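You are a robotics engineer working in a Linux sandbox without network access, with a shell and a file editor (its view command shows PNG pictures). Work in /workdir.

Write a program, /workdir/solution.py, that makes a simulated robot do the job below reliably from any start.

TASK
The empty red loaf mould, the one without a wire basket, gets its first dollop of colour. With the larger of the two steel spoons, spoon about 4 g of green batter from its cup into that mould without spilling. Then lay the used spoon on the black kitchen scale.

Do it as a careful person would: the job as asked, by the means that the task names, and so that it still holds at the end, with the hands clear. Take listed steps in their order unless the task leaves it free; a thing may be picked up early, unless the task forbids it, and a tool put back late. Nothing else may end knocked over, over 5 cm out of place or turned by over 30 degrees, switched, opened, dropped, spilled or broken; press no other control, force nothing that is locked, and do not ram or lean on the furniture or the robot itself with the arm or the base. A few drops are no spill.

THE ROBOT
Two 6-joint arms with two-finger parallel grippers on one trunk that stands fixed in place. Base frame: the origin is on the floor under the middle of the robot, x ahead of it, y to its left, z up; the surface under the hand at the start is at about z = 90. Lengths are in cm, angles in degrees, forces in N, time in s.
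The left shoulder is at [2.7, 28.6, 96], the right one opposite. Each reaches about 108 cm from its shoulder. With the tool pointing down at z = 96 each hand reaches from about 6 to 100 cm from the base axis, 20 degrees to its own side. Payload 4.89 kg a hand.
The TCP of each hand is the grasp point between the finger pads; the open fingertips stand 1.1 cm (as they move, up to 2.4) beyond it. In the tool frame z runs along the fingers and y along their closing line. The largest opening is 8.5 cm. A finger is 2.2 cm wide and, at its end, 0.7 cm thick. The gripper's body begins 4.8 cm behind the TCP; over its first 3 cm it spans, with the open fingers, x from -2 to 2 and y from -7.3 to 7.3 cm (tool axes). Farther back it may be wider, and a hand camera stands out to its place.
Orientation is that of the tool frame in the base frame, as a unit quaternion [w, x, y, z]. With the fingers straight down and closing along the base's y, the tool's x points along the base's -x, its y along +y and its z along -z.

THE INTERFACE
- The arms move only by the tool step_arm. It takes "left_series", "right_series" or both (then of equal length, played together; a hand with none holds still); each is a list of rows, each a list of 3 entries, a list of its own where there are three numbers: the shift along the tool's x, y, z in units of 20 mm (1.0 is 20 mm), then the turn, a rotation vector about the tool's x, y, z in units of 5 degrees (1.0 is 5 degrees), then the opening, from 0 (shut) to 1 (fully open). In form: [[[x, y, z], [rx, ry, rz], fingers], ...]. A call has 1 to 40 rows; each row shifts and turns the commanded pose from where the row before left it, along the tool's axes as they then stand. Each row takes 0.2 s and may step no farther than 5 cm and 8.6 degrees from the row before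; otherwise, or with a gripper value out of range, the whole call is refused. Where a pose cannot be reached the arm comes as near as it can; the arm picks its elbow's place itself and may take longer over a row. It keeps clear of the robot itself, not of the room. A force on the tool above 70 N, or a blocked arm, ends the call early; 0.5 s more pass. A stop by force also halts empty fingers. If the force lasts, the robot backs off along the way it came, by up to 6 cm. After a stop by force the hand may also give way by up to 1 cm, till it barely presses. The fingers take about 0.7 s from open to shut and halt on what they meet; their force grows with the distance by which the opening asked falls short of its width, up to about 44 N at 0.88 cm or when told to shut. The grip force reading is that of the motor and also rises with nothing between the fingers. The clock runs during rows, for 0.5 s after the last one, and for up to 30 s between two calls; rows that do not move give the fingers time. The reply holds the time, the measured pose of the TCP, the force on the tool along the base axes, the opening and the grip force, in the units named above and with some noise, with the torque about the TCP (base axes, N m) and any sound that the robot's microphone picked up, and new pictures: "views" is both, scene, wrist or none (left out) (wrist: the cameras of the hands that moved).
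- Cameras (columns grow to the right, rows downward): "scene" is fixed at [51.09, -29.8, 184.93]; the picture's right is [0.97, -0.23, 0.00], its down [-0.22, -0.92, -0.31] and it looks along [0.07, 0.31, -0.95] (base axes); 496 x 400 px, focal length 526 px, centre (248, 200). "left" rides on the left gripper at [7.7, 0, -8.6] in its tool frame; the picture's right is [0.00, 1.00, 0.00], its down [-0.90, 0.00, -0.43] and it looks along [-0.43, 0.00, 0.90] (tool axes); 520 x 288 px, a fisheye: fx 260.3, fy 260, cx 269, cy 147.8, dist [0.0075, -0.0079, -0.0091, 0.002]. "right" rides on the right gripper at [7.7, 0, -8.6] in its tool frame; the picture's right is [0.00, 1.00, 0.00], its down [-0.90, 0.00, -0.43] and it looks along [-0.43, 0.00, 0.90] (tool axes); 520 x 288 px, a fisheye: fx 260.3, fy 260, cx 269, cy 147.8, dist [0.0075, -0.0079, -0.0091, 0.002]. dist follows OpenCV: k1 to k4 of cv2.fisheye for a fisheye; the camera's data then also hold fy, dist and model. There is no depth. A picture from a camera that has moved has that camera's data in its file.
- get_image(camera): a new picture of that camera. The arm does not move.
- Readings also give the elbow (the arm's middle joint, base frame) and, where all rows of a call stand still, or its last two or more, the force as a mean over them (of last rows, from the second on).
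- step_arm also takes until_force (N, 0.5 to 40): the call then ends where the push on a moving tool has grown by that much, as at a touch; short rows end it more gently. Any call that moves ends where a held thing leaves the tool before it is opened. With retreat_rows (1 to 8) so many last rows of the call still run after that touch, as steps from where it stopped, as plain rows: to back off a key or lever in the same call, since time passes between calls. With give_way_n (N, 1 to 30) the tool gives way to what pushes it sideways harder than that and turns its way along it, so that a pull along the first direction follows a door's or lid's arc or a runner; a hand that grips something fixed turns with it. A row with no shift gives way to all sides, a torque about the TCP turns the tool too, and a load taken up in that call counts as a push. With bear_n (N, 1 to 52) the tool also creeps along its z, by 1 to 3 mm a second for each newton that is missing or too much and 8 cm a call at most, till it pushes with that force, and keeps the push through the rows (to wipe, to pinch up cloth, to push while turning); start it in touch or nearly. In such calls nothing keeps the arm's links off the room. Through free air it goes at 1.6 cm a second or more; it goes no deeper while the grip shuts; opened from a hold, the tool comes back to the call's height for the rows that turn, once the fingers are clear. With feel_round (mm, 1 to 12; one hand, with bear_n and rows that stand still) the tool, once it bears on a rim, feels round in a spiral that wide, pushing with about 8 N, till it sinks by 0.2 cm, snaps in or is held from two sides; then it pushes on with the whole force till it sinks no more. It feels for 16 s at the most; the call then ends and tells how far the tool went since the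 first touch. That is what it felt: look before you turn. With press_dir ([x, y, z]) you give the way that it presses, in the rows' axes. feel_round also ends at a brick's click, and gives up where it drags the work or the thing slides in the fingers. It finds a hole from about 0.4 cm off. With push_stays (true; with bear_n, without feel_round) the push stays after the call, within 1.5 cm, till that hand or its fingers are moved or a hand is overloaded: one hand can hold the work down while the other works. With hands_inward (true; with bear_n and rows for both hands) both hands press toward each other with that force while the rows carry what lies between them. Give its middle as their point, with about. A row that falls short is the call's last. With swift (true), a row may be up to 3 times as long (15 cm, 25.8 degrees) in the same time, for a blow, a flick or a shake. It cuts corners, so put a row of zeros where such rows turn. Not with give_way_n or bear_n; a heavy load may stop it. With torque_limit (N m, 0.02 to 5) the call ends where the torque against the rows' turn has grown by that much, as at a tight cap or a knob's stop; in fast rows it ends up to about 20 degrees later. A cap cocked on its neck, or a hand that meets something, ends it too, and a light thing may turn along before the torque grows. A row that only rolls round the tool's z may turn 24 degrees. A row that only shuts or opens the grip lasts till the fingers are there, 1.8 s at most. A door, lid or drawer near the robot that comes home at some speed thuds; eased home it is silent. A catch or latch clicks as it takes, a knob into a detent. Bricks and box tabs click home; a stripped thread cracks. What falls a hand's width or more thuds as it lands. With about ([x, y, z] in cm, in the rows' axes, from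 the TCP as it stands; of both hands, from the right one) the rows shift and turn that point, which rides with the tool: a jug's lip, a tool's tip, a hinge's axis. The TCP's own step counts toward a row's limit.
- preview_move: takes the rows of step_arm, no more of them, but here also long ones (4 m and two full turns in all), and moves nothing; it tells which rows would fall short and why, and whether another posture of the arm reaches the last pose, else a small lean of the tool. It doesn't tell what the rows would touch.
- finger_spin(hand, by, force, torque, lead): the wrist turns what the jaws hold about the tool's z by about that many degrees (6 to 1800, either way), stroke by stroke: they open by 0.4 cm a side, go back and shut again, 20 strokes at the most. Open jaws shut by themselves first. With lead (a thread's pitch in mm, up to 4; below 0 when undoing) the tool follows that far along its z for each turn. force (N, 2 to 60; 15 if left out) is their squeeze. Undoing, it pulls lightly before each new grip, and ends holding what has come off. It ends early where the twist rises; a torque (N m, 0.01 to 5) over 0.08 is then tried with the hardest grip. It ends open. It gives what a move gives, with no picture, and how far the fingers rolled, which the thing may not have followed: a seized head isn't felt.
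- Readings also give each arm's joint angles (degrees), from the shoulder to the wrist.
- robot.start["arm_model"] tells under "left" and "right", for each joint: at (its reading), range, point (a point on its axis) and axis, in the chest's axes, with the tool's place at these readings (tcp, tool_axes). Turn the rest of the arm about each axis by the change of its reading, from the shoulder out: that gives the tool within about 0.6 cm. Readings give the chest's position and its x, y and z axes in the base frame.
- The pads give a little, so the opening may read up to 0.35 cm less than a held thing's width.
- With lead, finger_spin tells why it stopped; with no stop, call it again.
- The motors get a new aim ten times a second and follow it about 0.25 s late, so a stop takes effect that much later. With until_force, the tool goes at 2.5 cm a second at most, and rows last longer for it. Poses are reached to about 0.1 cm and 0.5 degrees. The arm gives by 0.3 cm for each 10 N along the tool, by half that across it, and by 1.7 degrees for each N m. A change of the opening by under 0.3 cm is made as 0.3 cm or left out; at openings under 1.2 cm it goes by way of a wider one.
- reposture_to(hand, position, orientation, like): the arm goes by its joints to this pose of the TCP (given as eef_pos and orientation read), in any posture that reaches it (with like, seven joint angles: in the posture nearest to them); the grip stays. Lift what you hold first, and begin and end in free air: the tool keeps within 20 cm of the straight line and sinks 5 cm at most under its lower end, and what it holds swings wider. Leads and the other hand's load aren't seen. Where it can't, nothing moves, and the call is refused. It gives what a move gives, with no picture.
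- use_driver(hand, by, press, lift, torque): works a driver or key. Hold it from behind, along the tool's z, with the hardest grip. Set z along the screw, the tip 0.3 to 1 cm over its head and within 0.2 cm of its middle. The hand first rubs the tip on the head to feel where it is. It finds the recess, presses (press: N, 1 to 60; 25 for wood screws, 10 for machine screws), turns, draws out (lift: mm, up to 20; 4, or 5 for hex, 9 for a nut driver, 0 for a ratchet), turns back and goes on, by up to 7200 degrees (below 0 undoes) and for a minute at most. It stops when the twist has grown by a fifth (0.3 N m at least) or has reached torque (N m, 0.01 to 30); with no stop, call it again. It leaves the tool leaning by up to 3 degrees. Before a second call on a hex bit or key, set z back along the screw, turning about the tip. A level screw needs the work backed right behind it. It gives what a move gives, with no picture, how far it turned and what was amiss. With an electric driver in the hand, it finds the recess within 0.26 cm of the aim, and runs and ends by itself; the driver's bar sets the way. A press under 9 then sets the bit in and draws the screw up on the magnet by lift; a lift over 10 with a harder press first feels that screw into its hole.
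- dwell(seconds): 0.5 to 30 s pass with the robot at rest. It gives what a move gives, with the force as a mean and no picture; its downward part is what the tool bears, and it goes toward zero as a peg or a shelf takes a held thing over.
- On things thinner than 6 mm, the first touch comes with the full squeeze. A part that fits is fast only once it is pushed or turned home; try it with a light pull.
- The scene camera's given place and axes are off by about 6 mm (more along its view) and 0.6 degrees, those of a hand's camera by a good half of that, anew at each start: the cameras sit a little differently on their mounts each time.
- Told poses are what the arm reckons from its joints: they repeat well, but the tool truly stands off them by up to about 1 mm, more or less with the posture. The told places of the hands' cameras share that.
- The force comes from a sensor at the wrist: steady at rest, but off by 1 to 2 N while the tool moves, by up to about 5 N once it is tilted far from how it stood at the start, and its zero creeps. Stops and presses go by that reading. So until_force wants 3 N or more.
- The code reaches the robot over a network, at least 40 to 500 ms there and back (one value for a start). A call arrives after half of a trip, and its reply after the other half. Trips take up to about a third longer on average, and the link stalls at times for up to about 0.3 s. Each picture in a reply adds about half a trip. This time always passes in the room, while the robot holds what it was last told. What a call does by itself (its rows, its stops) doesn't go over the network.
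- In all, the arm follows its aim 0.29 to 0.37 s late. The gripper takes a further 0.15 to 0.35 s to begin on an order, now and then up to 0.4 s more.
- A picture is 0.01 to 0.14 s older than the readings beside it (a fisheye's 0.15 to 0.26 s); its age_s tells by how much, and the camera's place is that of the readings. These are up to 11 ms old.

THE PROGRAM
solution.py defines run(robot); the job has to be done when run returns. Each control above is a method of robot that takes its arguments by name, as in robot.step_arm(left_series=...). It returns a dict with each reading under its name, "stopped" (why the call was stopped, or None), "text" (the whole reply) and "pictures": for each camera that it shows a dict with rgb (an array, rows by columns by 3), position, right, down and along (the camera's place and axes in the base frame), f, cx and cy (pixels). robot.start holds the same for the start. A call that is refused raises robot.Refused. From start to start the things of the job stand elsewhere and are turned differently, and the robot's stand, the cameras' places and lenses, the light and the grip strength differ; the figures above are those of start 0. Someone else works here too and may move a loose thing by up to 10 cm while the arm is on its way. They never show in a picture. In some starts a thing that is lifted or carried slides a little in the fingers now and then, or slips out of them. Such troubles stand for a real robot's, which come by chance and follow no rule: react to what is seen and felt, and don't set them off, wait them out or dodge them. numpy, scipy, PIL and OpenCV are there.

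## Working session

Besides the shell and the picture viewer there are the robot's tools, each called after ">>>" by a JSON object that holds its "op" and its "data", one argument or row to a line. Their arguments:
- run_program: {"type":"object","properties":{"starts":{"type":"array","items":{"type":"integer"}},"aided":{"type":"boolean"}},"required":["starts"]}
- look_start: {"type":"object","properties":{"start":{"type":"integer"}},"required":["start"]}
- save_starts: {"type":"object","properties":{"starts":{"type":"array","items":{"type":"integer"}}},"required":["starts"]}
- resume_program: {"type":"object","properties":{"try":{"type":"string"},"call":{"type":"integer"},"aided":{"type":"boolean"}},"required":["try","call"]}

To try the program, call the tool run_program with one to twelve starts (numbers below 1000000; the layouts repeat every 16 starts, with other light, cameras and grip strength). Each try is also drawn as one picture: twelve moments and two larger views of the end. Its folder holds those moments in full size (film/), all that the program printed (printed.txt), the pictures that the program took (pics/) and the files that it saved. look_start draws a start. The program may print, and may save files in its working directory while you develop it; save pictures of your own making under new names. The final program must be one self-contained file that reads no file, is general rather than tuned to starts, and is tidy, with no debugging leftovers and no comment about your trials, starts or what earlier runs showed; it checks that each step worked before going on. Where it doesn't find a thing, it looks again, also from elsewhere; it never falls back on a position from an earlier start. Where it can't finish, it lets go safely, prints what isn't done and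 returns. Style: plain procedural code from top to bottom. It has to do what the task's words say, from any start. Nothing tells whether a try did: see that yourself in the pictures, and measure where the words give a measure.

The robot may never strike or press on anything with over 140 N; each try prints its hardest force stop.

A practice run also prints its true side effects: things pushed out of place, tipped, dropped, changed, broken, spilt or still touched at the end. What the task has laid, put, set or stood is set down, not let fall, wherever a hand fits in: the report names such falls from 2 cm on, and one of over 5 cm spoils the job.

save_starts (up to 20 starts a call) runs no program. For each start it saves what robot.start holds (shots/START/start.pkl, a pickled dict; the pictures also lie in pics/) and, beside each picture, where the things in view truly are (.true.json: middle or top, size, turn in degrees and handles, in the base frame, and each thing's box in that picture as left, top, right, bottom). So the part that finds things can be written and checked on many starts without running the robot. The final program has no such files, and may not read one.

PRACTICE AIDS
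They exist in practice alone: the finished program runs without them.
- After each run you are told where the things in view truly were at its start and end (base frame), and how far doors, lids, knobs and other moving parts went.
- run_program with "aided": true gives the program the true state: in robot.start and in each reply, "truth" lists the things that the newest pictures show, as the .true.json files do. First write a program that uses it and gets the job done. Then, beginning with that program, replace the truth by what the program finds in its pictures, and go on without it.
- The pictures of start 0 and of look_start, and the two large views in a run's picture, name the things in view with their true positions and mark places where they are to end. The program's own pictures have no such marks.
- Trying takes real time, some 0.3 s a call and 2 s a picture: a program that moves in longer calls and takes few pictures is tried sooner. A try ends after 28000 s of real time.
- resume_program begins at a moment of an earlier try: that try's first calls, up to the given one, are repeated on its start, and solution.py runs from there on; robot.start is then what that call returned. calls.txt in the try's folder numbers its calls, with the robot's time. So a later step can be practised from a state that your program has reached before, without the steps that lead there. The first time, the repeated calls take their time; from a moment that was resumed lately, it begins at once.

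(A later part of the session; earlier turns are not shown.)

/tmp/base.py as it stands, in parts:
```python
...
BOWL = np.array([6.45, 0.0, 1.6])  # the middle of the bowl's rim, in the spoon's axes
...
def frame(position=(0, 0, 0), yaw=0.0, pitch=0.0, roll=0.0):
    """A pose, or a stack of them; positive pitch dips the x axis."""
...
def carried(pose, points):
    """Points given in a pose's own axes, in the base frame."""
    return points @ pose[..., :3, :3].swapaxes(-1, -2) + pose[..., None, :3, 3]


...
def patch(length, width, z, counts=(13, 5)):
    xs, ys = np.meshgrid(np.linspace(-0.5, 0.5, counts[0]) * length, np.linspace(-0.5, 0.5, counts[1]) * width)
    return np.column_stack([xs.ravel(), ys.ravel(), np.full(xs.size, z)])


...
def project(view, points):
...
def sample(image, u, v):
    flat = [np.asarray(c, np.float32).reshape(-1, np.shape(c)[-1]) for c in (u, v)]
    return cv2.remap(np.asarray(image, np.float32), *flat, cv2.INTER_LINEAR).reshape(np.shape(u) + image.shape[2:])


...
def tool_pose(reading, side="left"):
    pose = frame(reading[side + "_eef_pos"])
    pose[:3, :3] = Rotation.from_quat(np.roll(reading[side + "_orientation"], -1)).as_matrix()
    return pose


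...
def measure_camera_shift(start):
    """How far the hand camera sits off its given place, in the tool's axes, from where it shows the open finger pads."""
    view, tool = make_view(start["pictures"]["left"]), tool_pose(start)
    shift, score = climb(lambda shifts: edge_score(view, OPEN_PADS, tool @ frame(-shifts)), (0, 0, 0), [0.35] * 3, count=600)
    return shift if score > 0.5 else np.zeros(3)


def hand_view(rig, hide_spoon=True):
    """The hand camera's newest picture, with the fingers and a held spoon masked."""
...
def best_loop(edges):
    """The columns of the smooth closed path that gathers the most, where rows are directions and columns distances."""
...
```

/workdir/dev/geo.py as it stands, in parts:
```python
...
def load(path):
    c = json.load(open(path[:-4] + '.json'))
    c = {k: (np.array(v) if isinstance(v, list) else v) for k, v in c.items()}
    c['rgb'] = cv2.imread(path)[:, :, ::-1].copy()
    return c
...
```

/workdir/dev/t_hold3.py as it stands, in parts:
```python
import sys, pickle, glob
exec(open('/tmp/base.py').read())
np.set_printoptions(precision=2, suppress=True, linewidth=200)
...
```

>>> {"op": "run_program", "data": {
  "starts": [0,3,13,19,23,25],
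  "aided": true
}}

```text
start 0: the program ran to its end; ended at 309 s after 69 calls; force stops 0; side effects: spilled 5 ml or g; dessert spoon is still touched; something was spilt; picture: runs/028_start0/film.png
truly, at the start (base frame, cm): spoon middle [58.9, 10.6, 90.9], turned 74.0 degrees; cup of green batter middle [60.5, -10.1, 95.0], turned 85.0 degrees; empty loaf mould middle [78.4, -0.5, 94.7], turned -98.0 degrees; kitchen scale pan top [71.8, -27.0, 91.8], turned -90.0 degrees; kitchen scale tare button middle [61.4, -32.5, 91.9], slid to -0.0 (shut 0.0, open 0.2); kitchen scale middle [70.0, -27.0, 90.9], turned -90.0 degrees; empty mixing cup middle [87.0, -52.5, 95.0], turned -90.0 degrees; swirl stick middle [93.0, -42.5, 90.3], turned 1.0 degrees; teal spatula spoon middle [93.0, -37.5, 90.4], turned 6.0 degrees; pink spatula spoon middle [86.2, 30.8, 90.4], turned -47.0 degrees; soap trimming middle [70.2, -73.2, 90.4], turned -65.0 degrees
truly, at the end (base frame, cm): spoon middle [64.9, -7.8, 104.5], turned -115.0 degrees; cup of green batter middle [61.7, -14.3, 95.0], turned 68.0 degrees; empty loaf mould middle [78.4, -0.5, 94.7], turned -98.0 degrees; kitchen scale pan top [71.8, -27.0, 91.8], turned -90.0 degrees; kitchen scale middle [70.0, -27.0, 90.9], turned -90.0 degrees; kitchen scale tare button middle [61.4, -32.5, 91.9], slid to -0.0 (shut 0.0, open 0.2); wire basket middle [101.4, 5.2, 95.7], turned -79.0 degrees; rainbow soap loaf middle [101.5, 4.9, 95.2]; loaf mould middle [101.5, 5.0, 95.3], turned -79.0 degrees; teal spatula spoon middle [93.0, -37.5, 90.4], turned 6.0 degrees
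truly, parts that move: kitchen scale tare button slides from 0 (shut) to 2 (open) mm: -0 at the start, -0 to -0 on the way, -0 at the end
B4.5 A2.3!1.5 B5.2 B5.1 A2.4!1.6 B4.5 B5.3 A4.1 B5.5 B5.2 A3.0!1.2 B4.6

start 3: the program ran to its end; ended at 250 s after 53 calls; force stops 0; side effects: spilled 4 ml or g; dessert spoon is still touched; something was spilt; picture: runs/028_start3/film.png
truly, at the start (base frame, cm): spoon middle [79.5, 56.4, 90.9], turned -36.0 degrees; cup of green batter middle [72.0, 10.0, 95.0], turned 122.0 degrees; empty loaf mould middle [86.5, 8.5, 94.7], turned -83.0 degrees; kitchen scale pan top [76.8, -22.0, 91.8], turned -90.0 degrees; kitchen scale tare button middle [66.4, -27.5, 91.9], slid to -0.0 (shut 0.0, open 0.2); kitchen scale middle [75.0, -22.0, 90.9], turned -90.0 degrees; pink spatula spoon middle [91.2, 35.8, 90.4], turned -47.0 degrees
truly, at the end (base frame, cm): spoon middle [75.6, 14.6, 104.6], turned -97.0 degrees; cup of green batter middle [74.6, 7.3, 95.0], turned 129.0 degrees; empty loaf mould middle [86.5, 8.5, 94.7], turned -83.0 degrees; kitchen scale pan top [76.8, -22.0, 91.8], turned -90.0 degrees; pink spatula spoon middle [91.2, 35.8, 90.4], turned -47.0 degrees; wire basket middle [106.4, 10.2, 95.7], turned -79.0 degrees; rainbow soap loaf middle [106.5, 10.0, 95.2]; loaf mould middle [106.5, 10.0, 95.3], turned -79.0 degrees; kitchen scale middle [75.0, -22.0, 90.9], turned -90.0 degrees; kitchen scale tare button middle [66.4, -27.5, 91.9], slid to -0.0 (shut 0.0, open 0.2)
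truly, parts that move: kitchen scale tare button slides from 0 (shut) to 2 (open) mm: -0 at the start, -0 to -0 on the way, -0 at the end; top left drawer unit drawer slides from 0 (shut) to 475 (open) mm: 0 at the start, 0 to 0 on the way, 0 at the end; dial turns from 0 (shut) to 355 (open) degrees: 0 at the start, 0 to 0 on the way, 0 at the end; second left drawer unit drawer slides from 0 (shut) to 475 (open) mm: 0 at the start, 0 to 0 on the way, 0 at the end
B3.8 A3.1 B3.9 B4.1 A2.4!0.5 B4.1 B3.7 A0.7!3.0 B4.3 B4.3 A2.8 B4.3

start 13: the program ran to its end; ended at 263 s after 57 calls; force stops 0; side effects: spilled 5 ml or g; dessert spoon is still touched; something was spilt; picture: runs/028_start13/film.png
truly, at the start (base frame, cm): spoon middle [72.0, 46.1, 90.9], turned -38.0 degrees; cup of green batter middle [66.1, 12.1, 95.0], turned -167.0 degrees; empty loaf mould middle [90.0, 10.0, 94.7], turned -90.0 degrees; kitchen scale pan top [81.8, -22.0, 91.8], turned -90.0 degrees; kitchen scale tare button middle [71.4, -27.5, 91.9], slid to -0.0 (shut 0.0, open 0.2); kitchen scale middle [80.0, -22.0, 90.9], turned -90.0 degrees
truly, at the end (base frame, cm): spoon middle [68.8, 16.9, 104.7], turned -99.0 degrees; cup of green batter middle [68.0, 9.5, 95.0], turned -165.0 degrees; empty loaf mould middle [90.0, 10.0, 94.7], turned -90.0 degrees; kitchen scale pan top [81.8, -22.0, 91.8], turned -90.0 degrees; pink spatula spoon middle [96.2, 35.8, 90.4], turned -47.0 degrees; kitchen scale middle [80.0, -22.0, 90.9], turned -90.0 degrees; wire basket middle [111.4, 10.2, 95.7], turned -79.0 degrees; rainbow soap loaf middle [111.5, 10.0, 95.2]; loaf mould middle [111.5, 10.0, 95.3], turned -79.0 degrees
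truly, parts that move: kitchen scale tare button slides from 0 (shut) to 2 (open) mm: -0 at the start, -0 to -0 on the way, -0 at the end; top left drawer unit drawer slides from 0 (shut) to 475 (open) mm: 0 at the start, 0 to 0 on the way, 0 at the end
the spoon is no longer where it was seen
B3.8 A3.0 B4.3 B4.5 A1.6!1.5 B4.5 B4.2 A3.7 B4.7 B3.1 A2.7!1.5 B4.4

start 19: the program ran to its end; ended at 259 s after 53 calls; force stops 0; side effects: spilled 5 ml or g; dessert spoon is still touched; something was spilt; picture: runs/028_start19/film.png
truly, at the start (base frame, cm): spoon middle [79.5, 56.4, 90.9], turned -36.0 degrees; cup of green batter middle [72.0, 10.0, 95.0], turned 122.0 degrees; empty loaf mould middle [86.5, 8.5, 94.7], turned -83.0 degrees; kitchen scale pan top [76.8, -22.0, 91.8], turned -90.0 degrees; kitchen scale tare button middle [66.4, -27.5, 91.9], slid to -0.0 (shut 0.0, open 0.2); kitchen scale middle [75.0, -22.0, 90.9], turned -90.0 degrees
truly, at the end (base frame, cm): spoon middle [72.6, 17.0, 104.6], turned -95.0 degrees; cup of green batter middle [72.0, 10.0, 95.0], turned 122.0 degrees; empty loaf mould middle [86.5, 8.5, 94.7], turned -83.0 degrees; kitchen scale pan top [76.8, -22.0, 91.8], turned -90.0 degrees; pink spatula spoon middle [91.2, 35.8, 90.4], turned -47.0 degrees; wire basket middle [106.4, 10.2, 95.7], turned -79.0 degrees; rainbow soap loaf middle [106.5, 10.0, 95.2]; loaf mould middle [106.5, 10.0, 95.3], turned -79.0 degrees; kitchen scale middle [75.0, -22.0, 90.9], turned -90.0 degrees
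truly, parts that move: kitchen scale tare button slides from 0 (shut) to 2 (open) mm: -0 at the start, -0 to -0 on the way, -0 at the end; top left drawer unit drawer slides from 0 (shut) to 475 (open) mm: 0 at the start, 0 to 0 on the way, 0 at the end; dial turns from 0 (shut) to 355 (open) degrees: 0 at the start, 0 to 0 on the way, 0 at the end; second left drawer unit drawer slides from 0 (shut) to 475 (open) mm: 0 at the start, 0 to 0 on the way, 0 at the end
B2.3 A3.6 B4.1 B4.6 A3.8 B4.4 B2.7 A4.1 B4.7 B4.5 A3.8 B4.5

start 23: the program crashed; ended at 414 s after 93 calls; force stops 0; side effects: none; picture: runs/028_start23/film.png
truly, at the start (base frame, cm): spoon middle [90.7, 48.2, 90.9], turned 31.0 degrees; cup of green batter middle [69.3, -9.2, 95.0], turned 135.0 degrees; empty loaf mould middle [85.0, 5.0, 94.7], turned -90.0 degrees; kitchen scale pan top [76.8, -27.0, 91.8], turned -90.0 degrees; kitchen scale tare button middle [66.4, -32.5, 91.9], slid to -0.0 (shut 0.0, open 0.2); kitchen scale middle [75.0, -27.0, 90.9], turned -90.0 degrees
truly, at the end (base frame, cm): spoon middle [70.8, -7.1, 98.2], turned -113.0 degrees; cup of green batter middle [69.4, -9.5, 95.0], turned 136.0 degrees; empty loaf mould middle [85.0, 5.0, 94.7], turned -90.0 degrees; kitchen scale pan top [76.8, -27.0, 91.8], turned -90.0 degrees; wire basket middle [106.4, 5.2, 95.7], turned -79.0 degrees; rainbow soap loaf middle [106.5, 5.0, 95.2]; loaf mould middle [106.5, 5.0, 95.3], turned -79.0 degrees; pink spatula spoon middle [91.2, 30.8, 90.4], turned -47.0 degrees; kitchen scale middle [75.0, -27.0, 90.9], turned -90.0 degrees; kitchen scale tare button middle [66.4, -32.5, 91.9], slid to -0.0 (shut 0.0, open 0.2)
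truly, parts that move: kitchen scale tare button slides from 0 (shut) to 2 (open) mm: -0 at the start, -0 to -0 on the way, -0 at the end; key of the stick blender slides from 0 (shut) to 3 (open) mm: -0 at the start, -0 to -0 on the way, -0 at the end; dial turns from 0 (shut) to 355 (open) degrees: 0 at the start, 0 to 0 on the way, 0 at the end; top left drawer unit drawer slides from 0 (shut) to 475 (open) mm: 0 at the start, 0 to 0 on the way, 0 at the end; second left drawer unit drawer slides from 0 (shut) to 475 (open) mm: 0 at the start, 0 to 0 on the way, 0 at the end; hot plate stir dial turns from 0 (shut) to 180 (open) degrees: 0 at the start, 0 to 0 on the way, 0 at the end; hot plate heat dial turns from 270 (shut) to 0 (open) degrees: 270 at the start, 270 to 270 on the way, 270 at the end
the spoon is no longer where it was seen
B4.1 A5.1 B3.8 B3.1 A5.1 B4.4 B5.6 A4.3 the spoon has slipped out of the fingers
Traceback (most recent call last):
  File "solution.py", line 947, in run
    if rig["hold"] is None: take_spoon(rig)
                            ~~~~~~~~~~^^^^^
  File "solution.py", line 649, in take_spoon
    ways = list(islice(ways_to_grip(rig, locate(rig, SPOON)), rig["grasps_tried"] + 1))
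                                         ~~~~~~^^^^^^^^^^^^
  File "solution.py", line 500, in locate
    raise Unfinished(f"the {thing['name']} was not found")
<run_path>.Unfinished: the large spoon was not found

start 25: the program ran to its end; ended at 257 s after 51 calls; force stops 0; side effects: spilled 4 ml or g; dessert spoon is still touched; something was spilt; picture: runs/028_start25/film.png
truly, at the start (base frame, cm): spoon middle [69.1, 53.1, 90.9], turned -42.0 degrees; cup of green batter middle [60.9, -0.4, 95.0], turned 20.0 degrees; empty loaf mould middle [80.0, 5.0, 94.7], turned -90.0 degrees; kitchen scale pan top [71.8, -27.0, 91.8], turned -90.0 degrees; kitchen scale tare button middle [61.4, -32.5, 91.9], slid to -0.0 (shut 0.0, open 0.2); kitchen scale middle [70.0, -27.0, 90.9], turned -90.0 degrees; pink spatula spoon middle [86.2, 30.8, 90.4], turned -47.0 degrees
truly, at the end (base frame, cm): spoon middle [63.3, 6.6, 104.6], turned -108.0 degrees; cup of green batter middle [60.9, -0.4, 95.0], turned 20.0 degrees; empty loaf mould middle [80.0, 5.0, 94.7], turned -90.0 degrees; kitchen scale pan top [71.8, -27.0, 91.8], turned -90.0 degrees; kitchen scale middle [70.0, -27.0, 90.9], turned -90.0 degrees; pink spatula spoon middle [86.2, 30.8, 90.4], turned -47.0 degrees; wire basket middle [101.4, 5.2, 95.7], turned -79.0 degrees; rainbow soap loaf middle [101.5, 5.0, 95.2]; loaf mould middle [101.5, 5.0, 95.3], turned -79.0 degrees; kitchen scale tare button middle [61.4, -32.5, 91.9], slid to -0.0 (shut 0.0, open 0.2)
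truly, parts that move: kitchen scale tare button slides from 0 (shut) to 2 (open) mm: -0 at the start, -0 to -0 on the way, -0 at the end; top left drawer unit drawer slides from 0 (shut) to 475 (open) mm: 0 at the start, 0 to 0 on the way, 0 at the end; dial turns from 0 (shut) to 355 (open) degrees: 0 at the start, 0 to 0 on the way, 0 at the end; second left drawer unit drawer slides from 0 (shut) to 475 (open) mm: 0 at the start, 0 to 0 on the way, 0 at the end
B3.8 A2.9 B3.8 B4.1 A3.2 B4.0 B4.3 A3.0 B4.1 B4.0 A3.2 B4.1
```

```bash
cd /workdir; grep -E "^hold|  t " runs/028_start23/log.txt | cut -c1-190 | tail -26; for s in 4 10 20; do echo == $s; grep -E "^hold|  t |set_down" runs/024_start$s/log.txt | cut -c1-170 | grep -v "force on the tool changed" | head -30; done
```

```text
  t 54.7 [88.05 47.03 96.13] open 2.97 0.1 F [0.5, -0.1, -0.3] None
  t 93.4 [85.71 50.11 92.37] open 2.97 0.1 F [0.3, -0.2, 1.0] stopped in row 15 (left hand): the force on the tool changed
  t 97.0 [85.71 50.19 92.62] open 0.64 28.2 F [0.5, 0.0, -0.4] None
  t 115.7 [85.79 49.16 92.68] open 0.64 28.8 F [0.3, 0.1, 0.0] None
  t 117.8 [85.79 49.16 92.68] open 3.0 0.0 F [0.4, 0.0, 0.0] None
  t 133.7 [84.92 49.67 92.54] open 3.0 0.1 F [0.2, 1.0, 1.0] stopped in row 15 (left hand): the force on the tool changed
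  t 137.1 [84.92 49.54 92.74] open 0.64 28.8 F [0.4, 1.4, 0.0] None
  t 140.0 [84.82 49.6  95.76] open 0.64 29.3 F [0.7, 1.2, -0.8] None
hold t 140.0 True [0. 0. 0. 0. 0. 0.] 0.73 open 0.64 centre err [-0.15  0.11  0.01] tilt 5 est 0
hold t 146.0 True [0. 0. 0. 0. 0. 0.] 0.55 open 0.64 centre err [0.02 0.14 0.15] tilt 4 est 0
hold t 154.2 True [0. 0. 0. 0. 0. 0.] 0.69 open 0.64 centre err [0.03 0.11 0.18] tilt 5 est 0
hold t 165.1 True [-0.13 -0.04 -0.05 -0.02  9.55 -2.24] 0.56 open 0.64 centre err [-0.15  0.24  0.41] tilt 6 est 10
hold t 173.8 True [-0.13 -0.04 -0.05 -0.02  9.55 -2.24] 0.67 open 0.64 centre err [-0.2   0.33  0.28] tilt 5 est 0
hold t 185.3 True [-0.13 -0.04 -0.05 -0.02  9.55 -2.24] 0.65 open 0.64 centre err [0.02 0.31 0.36] tilt 3 est 0
hold t 193.5 True [-0.13 -0.04 -0.05 -0.02  9.55 -2.24] 0.74 open 0.64 centre err [-0.01  0.28  0.34] tilt 3 est 0
hold t 202.5 True [-0.13 -0.04 -0.05 -0.02  9.55 -2.24] 0.59 open 0.64 centre err [0.01 0.34 0.43] tilt 3 est 0
hold t 210.6 True [-0.13 -0.04 -0.05 -0.02  9.55 -2.24] 0.70 open 0.64 centre err [0.03 0.33 0.43] tilt 3 est 0
hold t 220.7 True [-0.13 -0.04 -0.05 -0.02  9.55 -2.24] 0.46 open 0.64 centre err [-0.18  0.18  0.52] tilt 4 est 0
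hold t 229.1 True [ -0.23  -0.05   0.06   0.05  20.18 -17.26] 0.45 open 0.59 centre err [-0.34  0.23  0.73] tilt 10 est 19
hold t 239.1 True [-0.14 -0.21 -0.27 -0.14 20.23  4.61] 0.63 open 0.59 centre err [-0.19  0.28  0.29] tilt 17 est 22
hold t 247.7 True [-0.14 -0.21 -0.27 -0.14 20.23  4.61] 0.72 open 0.59 centre err [-0.07  0.3   0.39] tilt 4 est 0
hold t 256.6 True [-0.14 -0.21 -0.27 -0.14 20.23  4.61] 0.43 open 0.59 centre err [-0.04  0.32  0.37] tilt 4 est 0
hold t 264.9 True [ 0.04  0.03 -0.28  0.03 23.41 -7.93] 0.72 open 0.59 centre err [0.1  0.07 0.54] tilt 4 est 13
hold t 274.9 True [ 0.04  0.03 -0.28  0.03 23.41 -7.93] 0.38 open 0.59 centre err [-0.15  0.07  0.49] tilt 8 est 0
hold t 283.3 True [ 0.04  0.03 -0.28  0.03 23.41 -7.93] 0.56 open 0.59 centre err [-0.13  0.06  0.51] tilt 8 est 0
  t 297.1 [ 71.37  -2.39 106.37] open 3.0 0.0 F [-0.4, -0.6, 3.3] None
== 4
  t 55.3 [79.62 51.77 92.68] open 0.64 26.0 F [-0.3, -0.2, 0.6] None
set_down [81.81 50.04 92.6 ] lean 0
  t 68.4 [81.78 50.03 92.8 ] open 0.64 25.7 F [-0.2, 0.0, 1.1] None
  t 70.6 [81.78 50.03 92.8 ] open 3.0 0.1 F [0.0, 0.0, 0.7] None
  t 88.2 [81.27 51.05 92.72] open 0.64 26.5 F [0.2, 1.8, 0.8] None
  t 91.8 [81.27 51.05 95.79] open 3.0 0.1 F [0.2, 1.4, -0.3] None
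  t 108.5 [81.6  51.6  92.74] open 0.64 26.0 F [0.0, 2.0, 0.3] None
  t 111.1 [81.67 51.63 95.81] open 0.64 26.2 F [0.0, 1.6, -0.8] None
hold t 111.1 True [0. 0. 0. 0. 0. 0.] 0.73 open 0.64 centre err [ 0.11 -0.05 -0.04] tilt 12 est 0
hold t 115.7 True [ -0.14   0.19  -0.05   0.04  -0.65 -15.35] 0.76 open 0.64 centre err [ 0.19  0.19 -0.04] tilt 17 est 15
hold t 125.9 True [ -0.14   0.19  -0.05   0.04  -0.65 -15.35] 0.57 open 0.64 centre err [0.09 0.2  0.06] tilt 3 est 0
hold t 129.4 True [ -0.14   0.19  -0.05   0.04  -0.65 -15.35] 0.49 open 0.64 centre err [0.18 0.12 0.  ] tilt 2 est 0
hold t 142.7 True [ -0.14   0.19  -0.05   0.04  -0.65 -15.35] 0.58 open 0.64 centre err [0.23 0.22 0.03] tilt 11 est 0
hold t 147.0 True [ -0.14   0.19  -0.05   0.04  -0.65 -15.35] 0.73 open 0.64 centre err [0.23 0.23 0.06] tilt 11 est 0
set_down [ 76.24 -26.62  94.52] lean 42
  t 153.8 [ 76.21 -26.69  94.62] open 0.64 25.5 F [0.2, 2.5, 0.3] None
  t 156.2 [ 76.26 -26.7   94.74] open 2.96 0.1 F [1.0, 2.8, 3.0] None
== 10
  t 45.7 [75.56 56.24 92.59] open 0.64 32.7 F [-0.2, 0.2, 0.2] None
set_down [78.03 55.44 92.6 ] lean 0
  t 57.0 [78.06 55.41 93.05] open 0.64 32.4 F [-0.7, 0.2, -0.2] None
  t 59.0 [78.06 55.41 93.05] open 2.99 0.1 F [-0.6, 0.0, 0.2] None
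  t 75.7 [76.86 55.97 92.72] open 0.64 33.5 F [-0.4, -0.5, 2.4] None
  t 78.2 [76.85 56.05 95.82] open 0.64 32.3 F [-0.2, -0.6, 1.3] None
hold t 78.2 True [0. 0. 0. 0. 0. 0.] 0.70 open 0.64 centre err [-0.22  0.03 -0.03] tilt 8 est 0
  t 84.9 [ 61.2   27.04 106.17] open 2.99 0.1 F [-0.5, 0.1, 2.8] None
  t 108.8 [63.4  32.18 92.56] open 0.64 32.7 F [-0.2, 0.5, -0.2] None
set_down [65.55 32.22 92.6 ] lean 0
  t 116.7 [65.6  32.19 92.64] open 0.64 33.0 F [-1.2, 0.0, 0.2] None
  t 118.8 [65.59 32.18 92.64] open 2.99 0.0 F [-1.1, -0.2, 0.3] None
  t 135.4 [64.85 32.61 92.78] open 0.64 32.5 F [-0.6, -0.2, 2.4] None
  t 140.2 [64.93 32.62 95.71] open 2.99 0.1 F [-0.3, 0.4, 1.8] None
  t 156.5 [64.41 33.01 92.78] open 0.64 32.9 F [-0.6, 0.1, 2.1] None
  t 161.3 [64.44 33.02 95.7 ] open 2.99 0.1 F [-0.8, 0.0, 1.9] None
  t 177.6 [64.06 33.23 92.73] open 0.64 33.2 F [-0.1, 0.3, 2.4] None
  t 180.1 [63.97 33.31 95.8 ] open 0.64 32.8 F [-0.5, -0.1, 1.4] None
hold t 180.1 True [0. 0. 0. 0. 0. 0.] 0.78 open 0.64 centre err [-0.05 -0.02 -0.04] tilt 8 est 0
  t 185.3 [ 62.04  29.79 106.25] open 2.99 0.1 F [-0.5, 0.2, 2.9] None
  t 201.0 [62.51 33.95 92.72] open 0.64 33.3 F [-0.5, -0.2, 2.0] None
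  t 203.5 [62.43 34.04 95.79] open 0.64 33.3 F [-0.4, 0.1, 1.7] None
hold t 203.5 True [0. 0. 0. 0. 0. 0.] 0.75 open 0.64 centre err [-0.11  0.18 -0.06] tilt 4 est 0
hold t 207.7 True [0. 0. 0. 0. 0. 0.] 0.65 open 0.64 centre err [-0.06  0.1   0.16] tilt 4 est 0
hold t 217.4 True [-0.06 -0.21 -0.11 -0.01 10.61 -0.79] 0.64 open 0.64 centre err [-0.29  0.02  0.54] tilt 9 est 11
hold t 220.0 True [-0.06 -0.21 -0.11 -0.01 10.61 -0.79] 0.79 open 0.64 centre err [-0.34  0.13  0.47] tilt 2 est 0
hold t 229.7 True [-0.06 -0.21 -0.11 -0.01 10.61 -0.79] 0.78 open 0.61 centre err [-0.35  0.07  0.48] tilt 1 est 0
hold t 232.9 True [-0.06 -0.21 -0.11 -0.01 10.61 -0.79] 0.66 open 0.61 centre err [-0.22 -0.07  0.56] tilt 5 est 0
hold t 246.0 True [-0.06 -0.21 -0.11 -0.01 10.61 -0.79] 0.64 open 0.61 centre err [-0.26 -0.07  0.73] tilt 2 est 0
hold t 251.6 True [ 0.07 -0.09 -0.04 -0.06 19.9  -7.09] 0.73 open 0.61 centre err [-0.16 -0.1   1.01] tilt 1 est 11
== 20
  t 49.6 [79.77 51.84 92.55] open 0.6 30.8 F [0.3, 0.0, -0.1] None
  t 54.8 [79.84 51.84 95.68] open 3.0 0.0 F [-0.1, 0.1, -0.1] None
  t 83.4 [80.32 51.3  92.56] open 0.64 30.7 F [-0.1, -0.3, 0.4] None
  t 88.5 [80.14 51.28 95.59] open 3.0 0.0 F [0.2, 0.0, -0.2] None
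  t 116.8 [80.69 50.82 92.54] open 0.6 30.9 F [0.1, 0.4, 0.1] None
set_down [82.91 49.03 92.6 ] lean 0
  t 130.6 [82.88 49.06 92.93] open 0.64 30.5 F [0.4, 0.2, 0.6] None
  t 132.7 [82.89 49.06 92.93] open 3.0 0.0 F [0.0, 0.1, 0.2] None
  t 150.8 [82.17 49.42 92.74] open 0.68 31.1 F [-0.1, 1.1, -1.2] None
  t 153.5 [82.19 49.34 95.77] open 0.68 31.7 F [-0.3, 1.1, -2.0] None
hold t 153.5 True [0. 0. 0. 0. 0. 0.] 0.56 open 0.68 centre err [ 0.3  -0.18  0.03] tilt 3 est 0
hold t 158.1 True [0. 0. 0. 0. 0. 0.] 0.79 open 0.68 centre err [ 0.15 -0.23 -0.03] tilt 3 est 0
hold t 168.1 True [0. 0. 0. 0. 0. 0.] 0.77 open 0.64 centre err [ 0.15 -0.16 -0.08] tilt 3 est 0
hold t 170.3 True [0. 0. 0. 0. 0. 0.] 0.79 open 0.64 centre err [ 0.16 -0.18  0.02] tilt 3 est 0
hold t 180.4 True [0. 0. 0. 0. 0. 0.] 0.67 open 0.6 centre err [ 0.09 -0.08  0.36] tilt 5 est 0
hold t 183.6 True [0. 0. 0. 0. 0. 0.] 0.75 open 0.6 centre err [ 0.06 -0.1   0.33] tilt 5 est 0
hold t 196.7 True [0. 0. 0. 0. 0. 0.] 0.72 open 0.6 centre err [ 0.07 -0.13  0.32] tilt 6 est 0
hold t 202.5 True [0. 0. 0. 0. 0. 0.] 0.64 open 0.6 centre err [ 0.06 -0.1   0.36] tilt 5 est 0
set_down [ 76.58 -26.61  94.95] lean 36
  t 208.8 [ 76.61 -26.6   95.83] open 0.6 31.1 F [-0.7, 0.8, -0.6] None
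  t 212.1 [ 76.65 -26.62  95.1 ] open 0.6 30.8 F [-0.6, 0.9, 0.3] None
  t 214.3 [ 76.64 -26.63  95.1 ] open 3.0 0.0 F [-0.7, 0.7, -0.7] None
```

View /workdir/runs/028_start23/film.png

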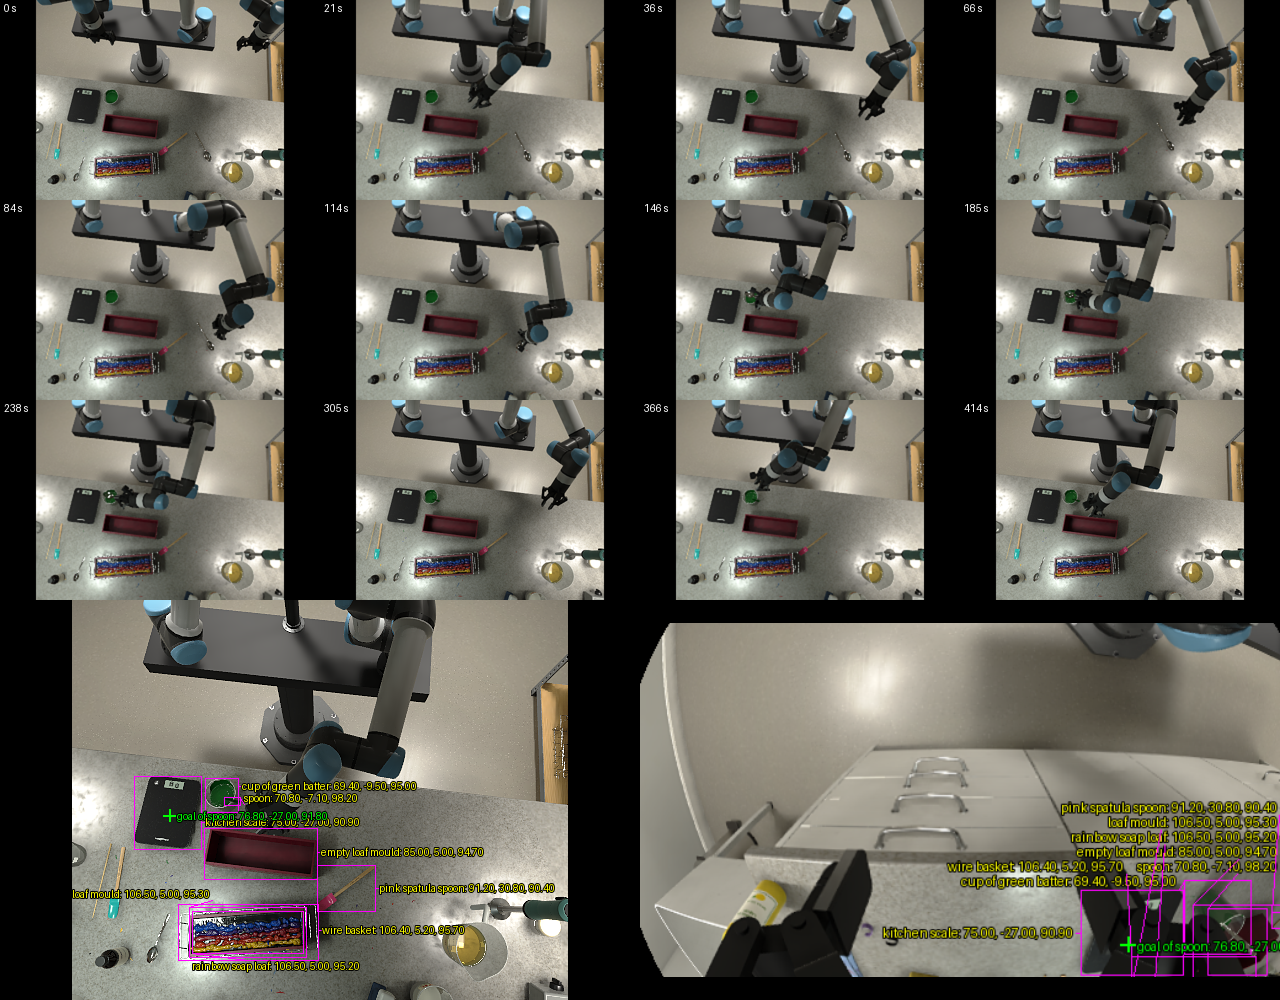

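```bash
cd /workdir; cat dev/t_load.py; ls runs/028_start19/*load* runs/028_start13/*load* | tr '\n' ' '
```

```text
import sys, pickle, glob, time, os
sys.path.insert(0,'dev'); import geo
from multiprocessing import Pool
src=''.join(open(f'dev/{f}.py').read() for f in ('p1_see','p2_move','p3_job'))
exec(src.replace("** 0.15, area","** 0.15, area, u, v, radii[loop]").replace("    match, area = max(map(blob_round, us, vs))","    match, area, u, v, RR = max(map(blob_round, us, vs), key=lambda r: r[0]); global L; L=locals()"))
def one(f):
    rig=pickle.load(open(f,'rb')); t0=time.time()
    if os.environ.get('HOLD'): measure_hold(rig)
    g=measure_load(rig); dt=time.time()-t0; m=L['match']
    v=L['view']; Z=1.45; u0,v0=224,42
    im=cv2.resize(np.clip(v['rgb'][v0:v0+102,u0:u0+90]*1.4,0,255).astype(np.uint8),None,fx=Z,fy=Z,interpolation=cv2.INTER_CUBIC)
    R=L['RR']*L['per_cm']; A=L['angles'][:,0]
    for a,r in list(zip(A,R))[::3]+[(0,0)]: cv2.circle(im,(int((L['u']+r*np.cos(a)-u0+.5)*Z),int((L['v']+r*np.sin(a)-v0+.5)*Z)),1,(255,0,0),-1)
    cv2.putText(im,'%.1fg m%.2f'%(g,m),(3,142),0,.45,(255,255,0)); cv2.putText(im,f[6:].replace('_start','/')[:10],(3,10),0,.35,(0,0,255))
    return im,(f,g,m,R/L['per_cm'],dt)
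if __name__=='__main__':
    r=Pool(os.cpu_count()).map(one,sys.argv[1:]); out=[x[0] for x in r]
    pickle.dump([x[1] for x in r],open('/tmp/loads.pkl','wb')); print('time',max(x[1][4] for x in r))
    out+=[out[0]*0]*(-len(out)%11)
    geo.save('v/a.png',np.vstack([np.hstack(out[i:i+11]) for i in range(0,len(out),11)]))
runs/028_start13/d13_load.pkl runs/028_start13/d17_load.pkl runs/028_start13/d21_load.pkl runs/028_start13/d25_load.pkl runs/028_start13/d29_load.pkl runs/028_start13/d33_load.pkl runs/028_start13/d37_load.pkl runs/028_start13/d41_load.pkl runs/028_start13/d45_load.pkl runs/028_start13/d49_load.pkl runs/028_start13/d53_load.pkl runs/028_start13/d57_load.pkl runs/028_start19/d12_load.pkl runs/028_start19/d16_load.pkl runs/028_start19/d20_load.pkl runs/028_start19/d24_load.pkl runs/028_start19/d28_load.pkl runs/028_start19/d32_load.pkl runs/028_start19/d36_load.pkl runs/028_start19/d40_load.pkl runs/028_start19/d44_load.pkl runs/028_start19/d48_load.pkl runs/028_start19/d52_load.pkl runs/028_start19/d56_load.pkl 
```

```bash
cd /workdir; export OMP_NUM_THREADS=1; python3 dev/t_load.py $(for s in 0 3 13 19 25; do ls runs/028_start$s/*load.pkl | head -11; done) $(ls runs/028_start23/*load.pkl) $(ls runs/024_start23/*load.pkl) 
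```

```text
time 0.45417141914367676
```

View /workdir/v/a.png

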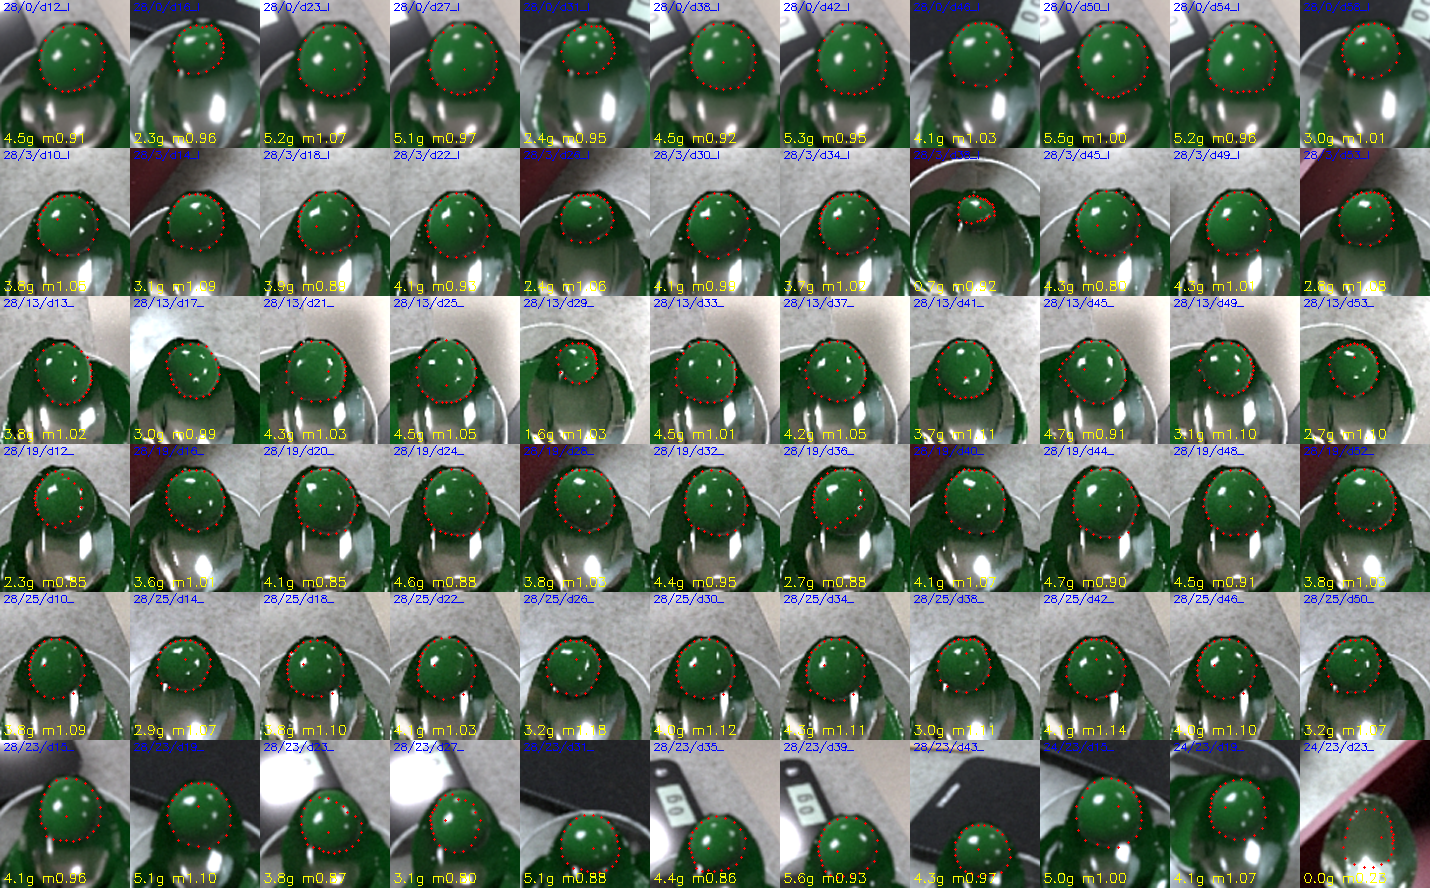

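```bash
cd /workdir; export OMP_NUM_THREADS=1; cat > dev/t_load2.py <<'E'
import sys, pickle, glob
from multiprocessing import Pool
exec(open('/tmp/base.py').read()); np.set_printoptions(precision=2,suppress=True,linewidth=200)
def load2(view,bowl,k,step=5,power=0.15):
    us, vs = project(view, carried(bowl, patch(2.7, 1.0, 0, (10, 3))))
    per_cm = abs(us[-5] - us[5])
    light, green = np.log(view["rgb"] @ [1, 0.25, 1] + 20), view["kinds"]["green"]
    if k:
        K=cv2.getStructuringElement(cv2.MORPH_ELLIPSE,(k,k))
        light,green=cv2.morphologyEx(light,cv2.MORPH_OPEN,K),cv2.morphologyEx(green,cv2.MORPH_CLOSE,K)
    light=cv2.GaussianBlur(light,(0,0),0.7)
    angles, radii = np.linspace(0, 2 * np.pi, 72, endpoint=False)[:, None], np.arange(0.35, 2.2, 0.025)
    def blob_round(u, v):
        def rays(image, beyond):
            return sample(image, u + (radii * per_cm + beyond) * np.cos(angles), v + (radii * per_cm + beyond) * np.sin(angles))
        edges = np.tanh((rays(light, -1.2) - rays(light, 1.2)) / 0.2) * rays(green, -3) * rays(green, 1.5)
        loop = best_loop(edges)
        area = np.pi * np.mean(radii[loop] ** 2)
        return edges[np.arange(len(loop)), loop].mean() * area ** power, area
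    match, area = max(map(blob_round, us, vs))
    return 0.64 * area ** 1.25, match
def one(f):
    rig=pickle.load(open(f,'rb'))
    if rig['hold'] is None or 'left' not in (rig['now'].get('pictures') or {}): return None
    view=hand_view(rig,hide_spoon=False); bowl=tool_pose(rig["now"]) @ rig["hold"] @ frame(BOWL + [1, 0, 0])
    return f,[load2(view,bowl,k) for k in (0,5,7,9)]
fs=[f for a in sys.argv[1:] for f in sorted(glob.glob(f'runs/{a}/d*_load.pkl'))]
R=[r for r in Pool(2).map(one,fs) if r]; pickle.dump(R,open('/tmp/R.pkl','wb'))
A=np.array([r[1] for r in R]); full=A[:,0,1]>0.58
print(len(R),'loaded',full.sum(),'median ratio',np.median(A[full,:,0]/A[full,:1,0],axis=0),'min match loaded',np.sort(A[full,:,1],axis=0)[:3],'max match empty',np.sort(A[~full,:,1],axis=0)[-3:])
for r,a in zip(R,A):
    if a[0,1]>.58 and np.ptp(a[:,0])>0.13*a[:,0].max(): print(r[0][5:-9],a[:,0],a[:,1])
E
time python3 dev/t_load2.py '028_*' '024_*' '021_*' '022_*'
```

```text
200 loaded 188 median ratio [1. 1. 1. 1.] min match loaded [[0.74 0.67 0.65 0.62]
 [0.76 0.68 0.68 0.65]
 [0.77 0.69 0.68 0.67]] max match empty [[0.28 0.29 0.3  0.32]
 [0.32 0.3  0.31 0.33]
 [0.43 0.43 0.45 0.46]]
028_start0/d23 [5.17 4.49 5.27 5.22] [1.07 0.94 0.92 0.91]
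028_start0/d27 [5.11 4.49 5.34 5.34] [0.97 0.87 0.86 0.85]
028_start0/d38 [4.51 3.9  4.64 4.63] [0.92 0.85 0.81 0.81]
028_start0/d42 [5.33 4.49 5.44 5.48] [0.95 0.88 0.85 0.84]
028_start0/d50 [5.51 4.74 5.52 5.34] [1.   0.88 0.84 0.8 ]
028_start0/d54 [5.21 4.44 4.54 5.3 ] [0.96 0.87 0.83 0.81]
028_start19/d12 [2.33 4.06 0.53 0.73] [0.85 0.76 0.75 0.73]
028_start19/d32 [4.36 2.77 2.75 2.91] [0.95 0.85 0.83 0.84]
028_start19/d36 [2.71 4.61 4.58 2.8 ] [0.88 0.84 0.81 0.82]
028_start19/d48 [4.48 4.52 4.53 2.44] [0.91 0.87 0.84 0.82]
028_start19/d56 [4.52 4.33 4.34 2.71] [0.94 0.88 0.88 0.85]
028_start23/d23 [3.75 3.22 3.9  4.11] [0.87 0.81 0.75 0.75]
028_start23/d27 [3.1  4.   0.59 0.87] [0.8  0.73 0.65 0.69]
028_start23/d39 [5.59 4.85 5.81 5.85] [0.93 0.75 0.7  0.72]
028_start25/d50 [3.24 2.78 2.89 3.  ] [1.07 0.96 0.94 0.93]
028_start3/d26 [2.41 2.4  2.33 1.78] [1.06 0.98 0.96 0.93]
024_start10/d25 [5.28 5.39 4.61 5.02] [0.95 0.88 0.87 0.84]
024_start23/d19 [4.08 3.11 4.21 4.32] [1.07 1.04 1.03 1.02]
021_start0/d37 [0.77 0.82 0.96 0.96] [0.86 0.86 0.87 0.86]
021_start13/d11 [1.41 1.18 1.22 1.19] [1.01 0.96 0.97 0.96]
021_start19/d36 [1.65 1.47 1.29 1.28] [0.97 0.94 0.92 0.93]
021_start2/d32 [4.28 4.54 3.9  3.96] [0.74 0.67 0.68 0.62]
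021_start25/d11 [3.06 2.85 2.86 2.48] [0.99 0.95 0.94 0.92]
021_start25/d34 [0.41 0.5  0.52 0.58] [0.83 0.79 0.81 0.83]
021_start25/d35 [0.53 0.6  0.61 0.64] [0.81 0.78 0.79 0.79]
021_start3/d19 [1.47 1.4  1.43 1.18] [1.   0.96 0.96 0.94]
021_start3/d29 [2.15 1.81 1.76 1.75] [0.95 0.89 0.89 0.89]
021_start3/d41 [2.34 1.92 1.94 1.94] [0.97 0.93 0.93 0.93]
real	0m56.269s
user	1m40.320s
sys	0m2.213s
```

```bash
cd /workdir; export OMP_NUM_THREADS=1; python3 - <<'E'
s=open('dev/t_load2.py').read()
s=s.replace("return f,[load2(view,bowl,k) for k in (0,5,7,9)]","return f,[load2(view,bowl,k,power=p) for k,p in ((0,.15),(0,.25),(0,.35),(0,.5),(5,.25),(5,.35),(5,.5))]")
s=s.replace("return 0.64 * area ** 1.25, match","return 0.64 * area ** 1.25, match/area**power*area**.15")
open('dev/t_load2.py','w').write(s)
E
time python3 dev/t_load2.py '028_*' '024_*' '021_*' '022_*'
```

```text
200 loaded 188 median ratio [1.   1.   1.   1.   1.   1.   1.01] min match loaded [[0.74 0.67 0.67 0.47 0.63 0.57 0.51]
 [0.76 0.74 0.74 0.5  0.67 0.63 0.52]
 [0.77 0.76 0.74 0.52 0.68 0.65 0.53]] max match empty [[0.28 0.28 0.28 0.26 0.28 0.28 0.28]
 [0.32 0.32 0.32 0.26 0.3  0.3  0.3 ]
 [0.43 0.43 0.43 0.43 0.43 0.42 0.42]]
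028_start0/d38 [4.51 4.51 4.51 4.51 3.9  3.9  3.9 ] [0.92 0.92 0.92 0.92 0.85 0.85 0.85]
028_start0/d42 [5.33 5.33 5.33 5.33 4.49 4.49 4.49] [0.95 0.95 0.95 0.95 0.88 0.88 0.88]
028_start0/d50 [5.51 5.51 5.51 5.51 4.74 4.74 4.74] [1.   1.   1.   1.   0.88 0.88 0.88]
028_start0/d54 [ 5.21  5.21  5.21  5.21  4.44  4.44 15.05] [0.96 0.96 0.96 0.96 0.87 0.87 0.64]
028_start13/d45 [4.7  4.7  4.7  4.7  4.67 7.95 7.95] [0.91 0.91 0.91 0.91 0.69 0.66 0.66]
028_start19/d12 [2.33 2.33 4.04 4.04 4.06 4.06 4.06] [0.85 0.85 0.81 0.81 0.76 0.76 0.76]
028_start19/d36 [2.71 4.55 4.55 4.55 4.61 4.61 4.61] [0.88 0.88 0.88 0.88 0.84 0.84 0.84]
028_start23/d15 [ 4.09  4.09  4.09  4.09  4.1   4.1  12.57] [0.96 0.96 0.96 0.96 0.84 0.84 0.65]
028_start23/d23 [ 3.75  3.75  3.75 11.49  3.22  3.22 11.53] [0.87 0.87 0.87 0.65 0.81 0.81 0.64]
028_start23/d27 [ 3.1  12.25 12.25 12.25 11.64 11.64 11.64] [0.8  0.77 0.77 0.77 0.69 0.69 0.69]
028_start23/d31 [ 5.1   5.1   5.1  11.61  5.26  5.26 12.29] [0.88 0.88 0.88 0.73 0.79 0.79 0.65]
028_start23/d35 [ 4.36  4.36  4.4  11.19  4.54  4.54  9.72] [0.86 0.86 0.86 0.69 0.75 0.75 0.63]
028_start23/d39 [5.59 5.59 5.59 5.59 4.85 5.77 5.77] [0.93 0.93 0.93 0.93 0.75 0.74 0.74]
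028_start3/d38 [ 0.73 12.42 12.42 12.42  0.83 12.19 12.19] [0.92 0.77 0.77 0.77 0.93 0.65 0.65]
024_start20/d20 [ 3.69  3.69  4.77 13.49  3.87  4.9   4.9 ] [0.76 0.76 0.74 0.6  0.71 0.69 0.69]
024_start28/d15 [4.58 4.58 4.58 4.58 4.05 4.05 4.66] [1.03 1.03 1.03 1.03 0.99 0.99 0.95]
021_start0/d36 [0.85 0.85 0.85 7.43 0.95 0.95 5.21] [0.84 0.84 0.84 0.47 0.8  0.8  0.51]
021_start0/d37 [0.77 0.77 1.08 3.23 0.96 0.96 0.96] [0.86 0.86 0.82 0.61 0.86 0.86 0.86]
021_start13/d10 [ 1.43  1.43  1.43 12.13  1.44  1.44 13.31] [1.   1.   1.   0.61 0.98 0.98 0.59]
021_start13/d11 [1.41 1.41 1.41 1.41 1.18 1.18 1.18] [1.01 1.01 1.01 1.01 0.96 0.96 0.96]
021_start2/d32 [ 4.28  4.28  4.28 13.31  4.54 13.39 13.39] [0.74 0.74 0.74 0.55 0.67 0.57 0.57]
021_start25/d29 [1.86 2.1  2.1  2.1  1.79 1.83 1.83] [0.92 0.91 0.91 0.91 0.91 0.91 0.91]
021_start25/d34 [ 0.41  9.78  9.78  9.78 10.58 10.58 10.58] [0.83 0.67 0.67 0.67 0.63 0.63 0.63]
021_start3/d19 [ 1.47  1.47  1.47 10.45  1.4   1.4   1.4 ] [1.   1.   1.   0.65 0.96 0.96 0.96]
021_start3/d29 [2.15 2.15 2.15 2.15 1.81 1.81 1.81] [0.95 0.95 0.95 0.95 0.89 0.89 0.89]
021_start3/d41 [2.34 2.34 2.34 2.34 1.92 1.92 2.12] [0.97 0.97 0.97 0.97 0.93 0.93 0.9 ]
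022_start13/d10 [ 0.75  0.75  0.75 13.19  0.84  0.84  9.94] [0.86 0.86 0.86 0.52 0.88 0.88 0.53]
022_start25/d12 [ 0.95  0.95  0.95  8.96  0.87  0.87 10.5 ] [0.85 0.85 0.85 0.5  0.86 0.86 0.52]
022_start3/d13 [ 1.93  1.93  1.93 10.33  1.93  1.93 10.57] [0.99 0.99 0.99 0.65 0.96 0.96 0.62]
real	1m1.361s
user	1m53.695s
sys	0m1.948s
```

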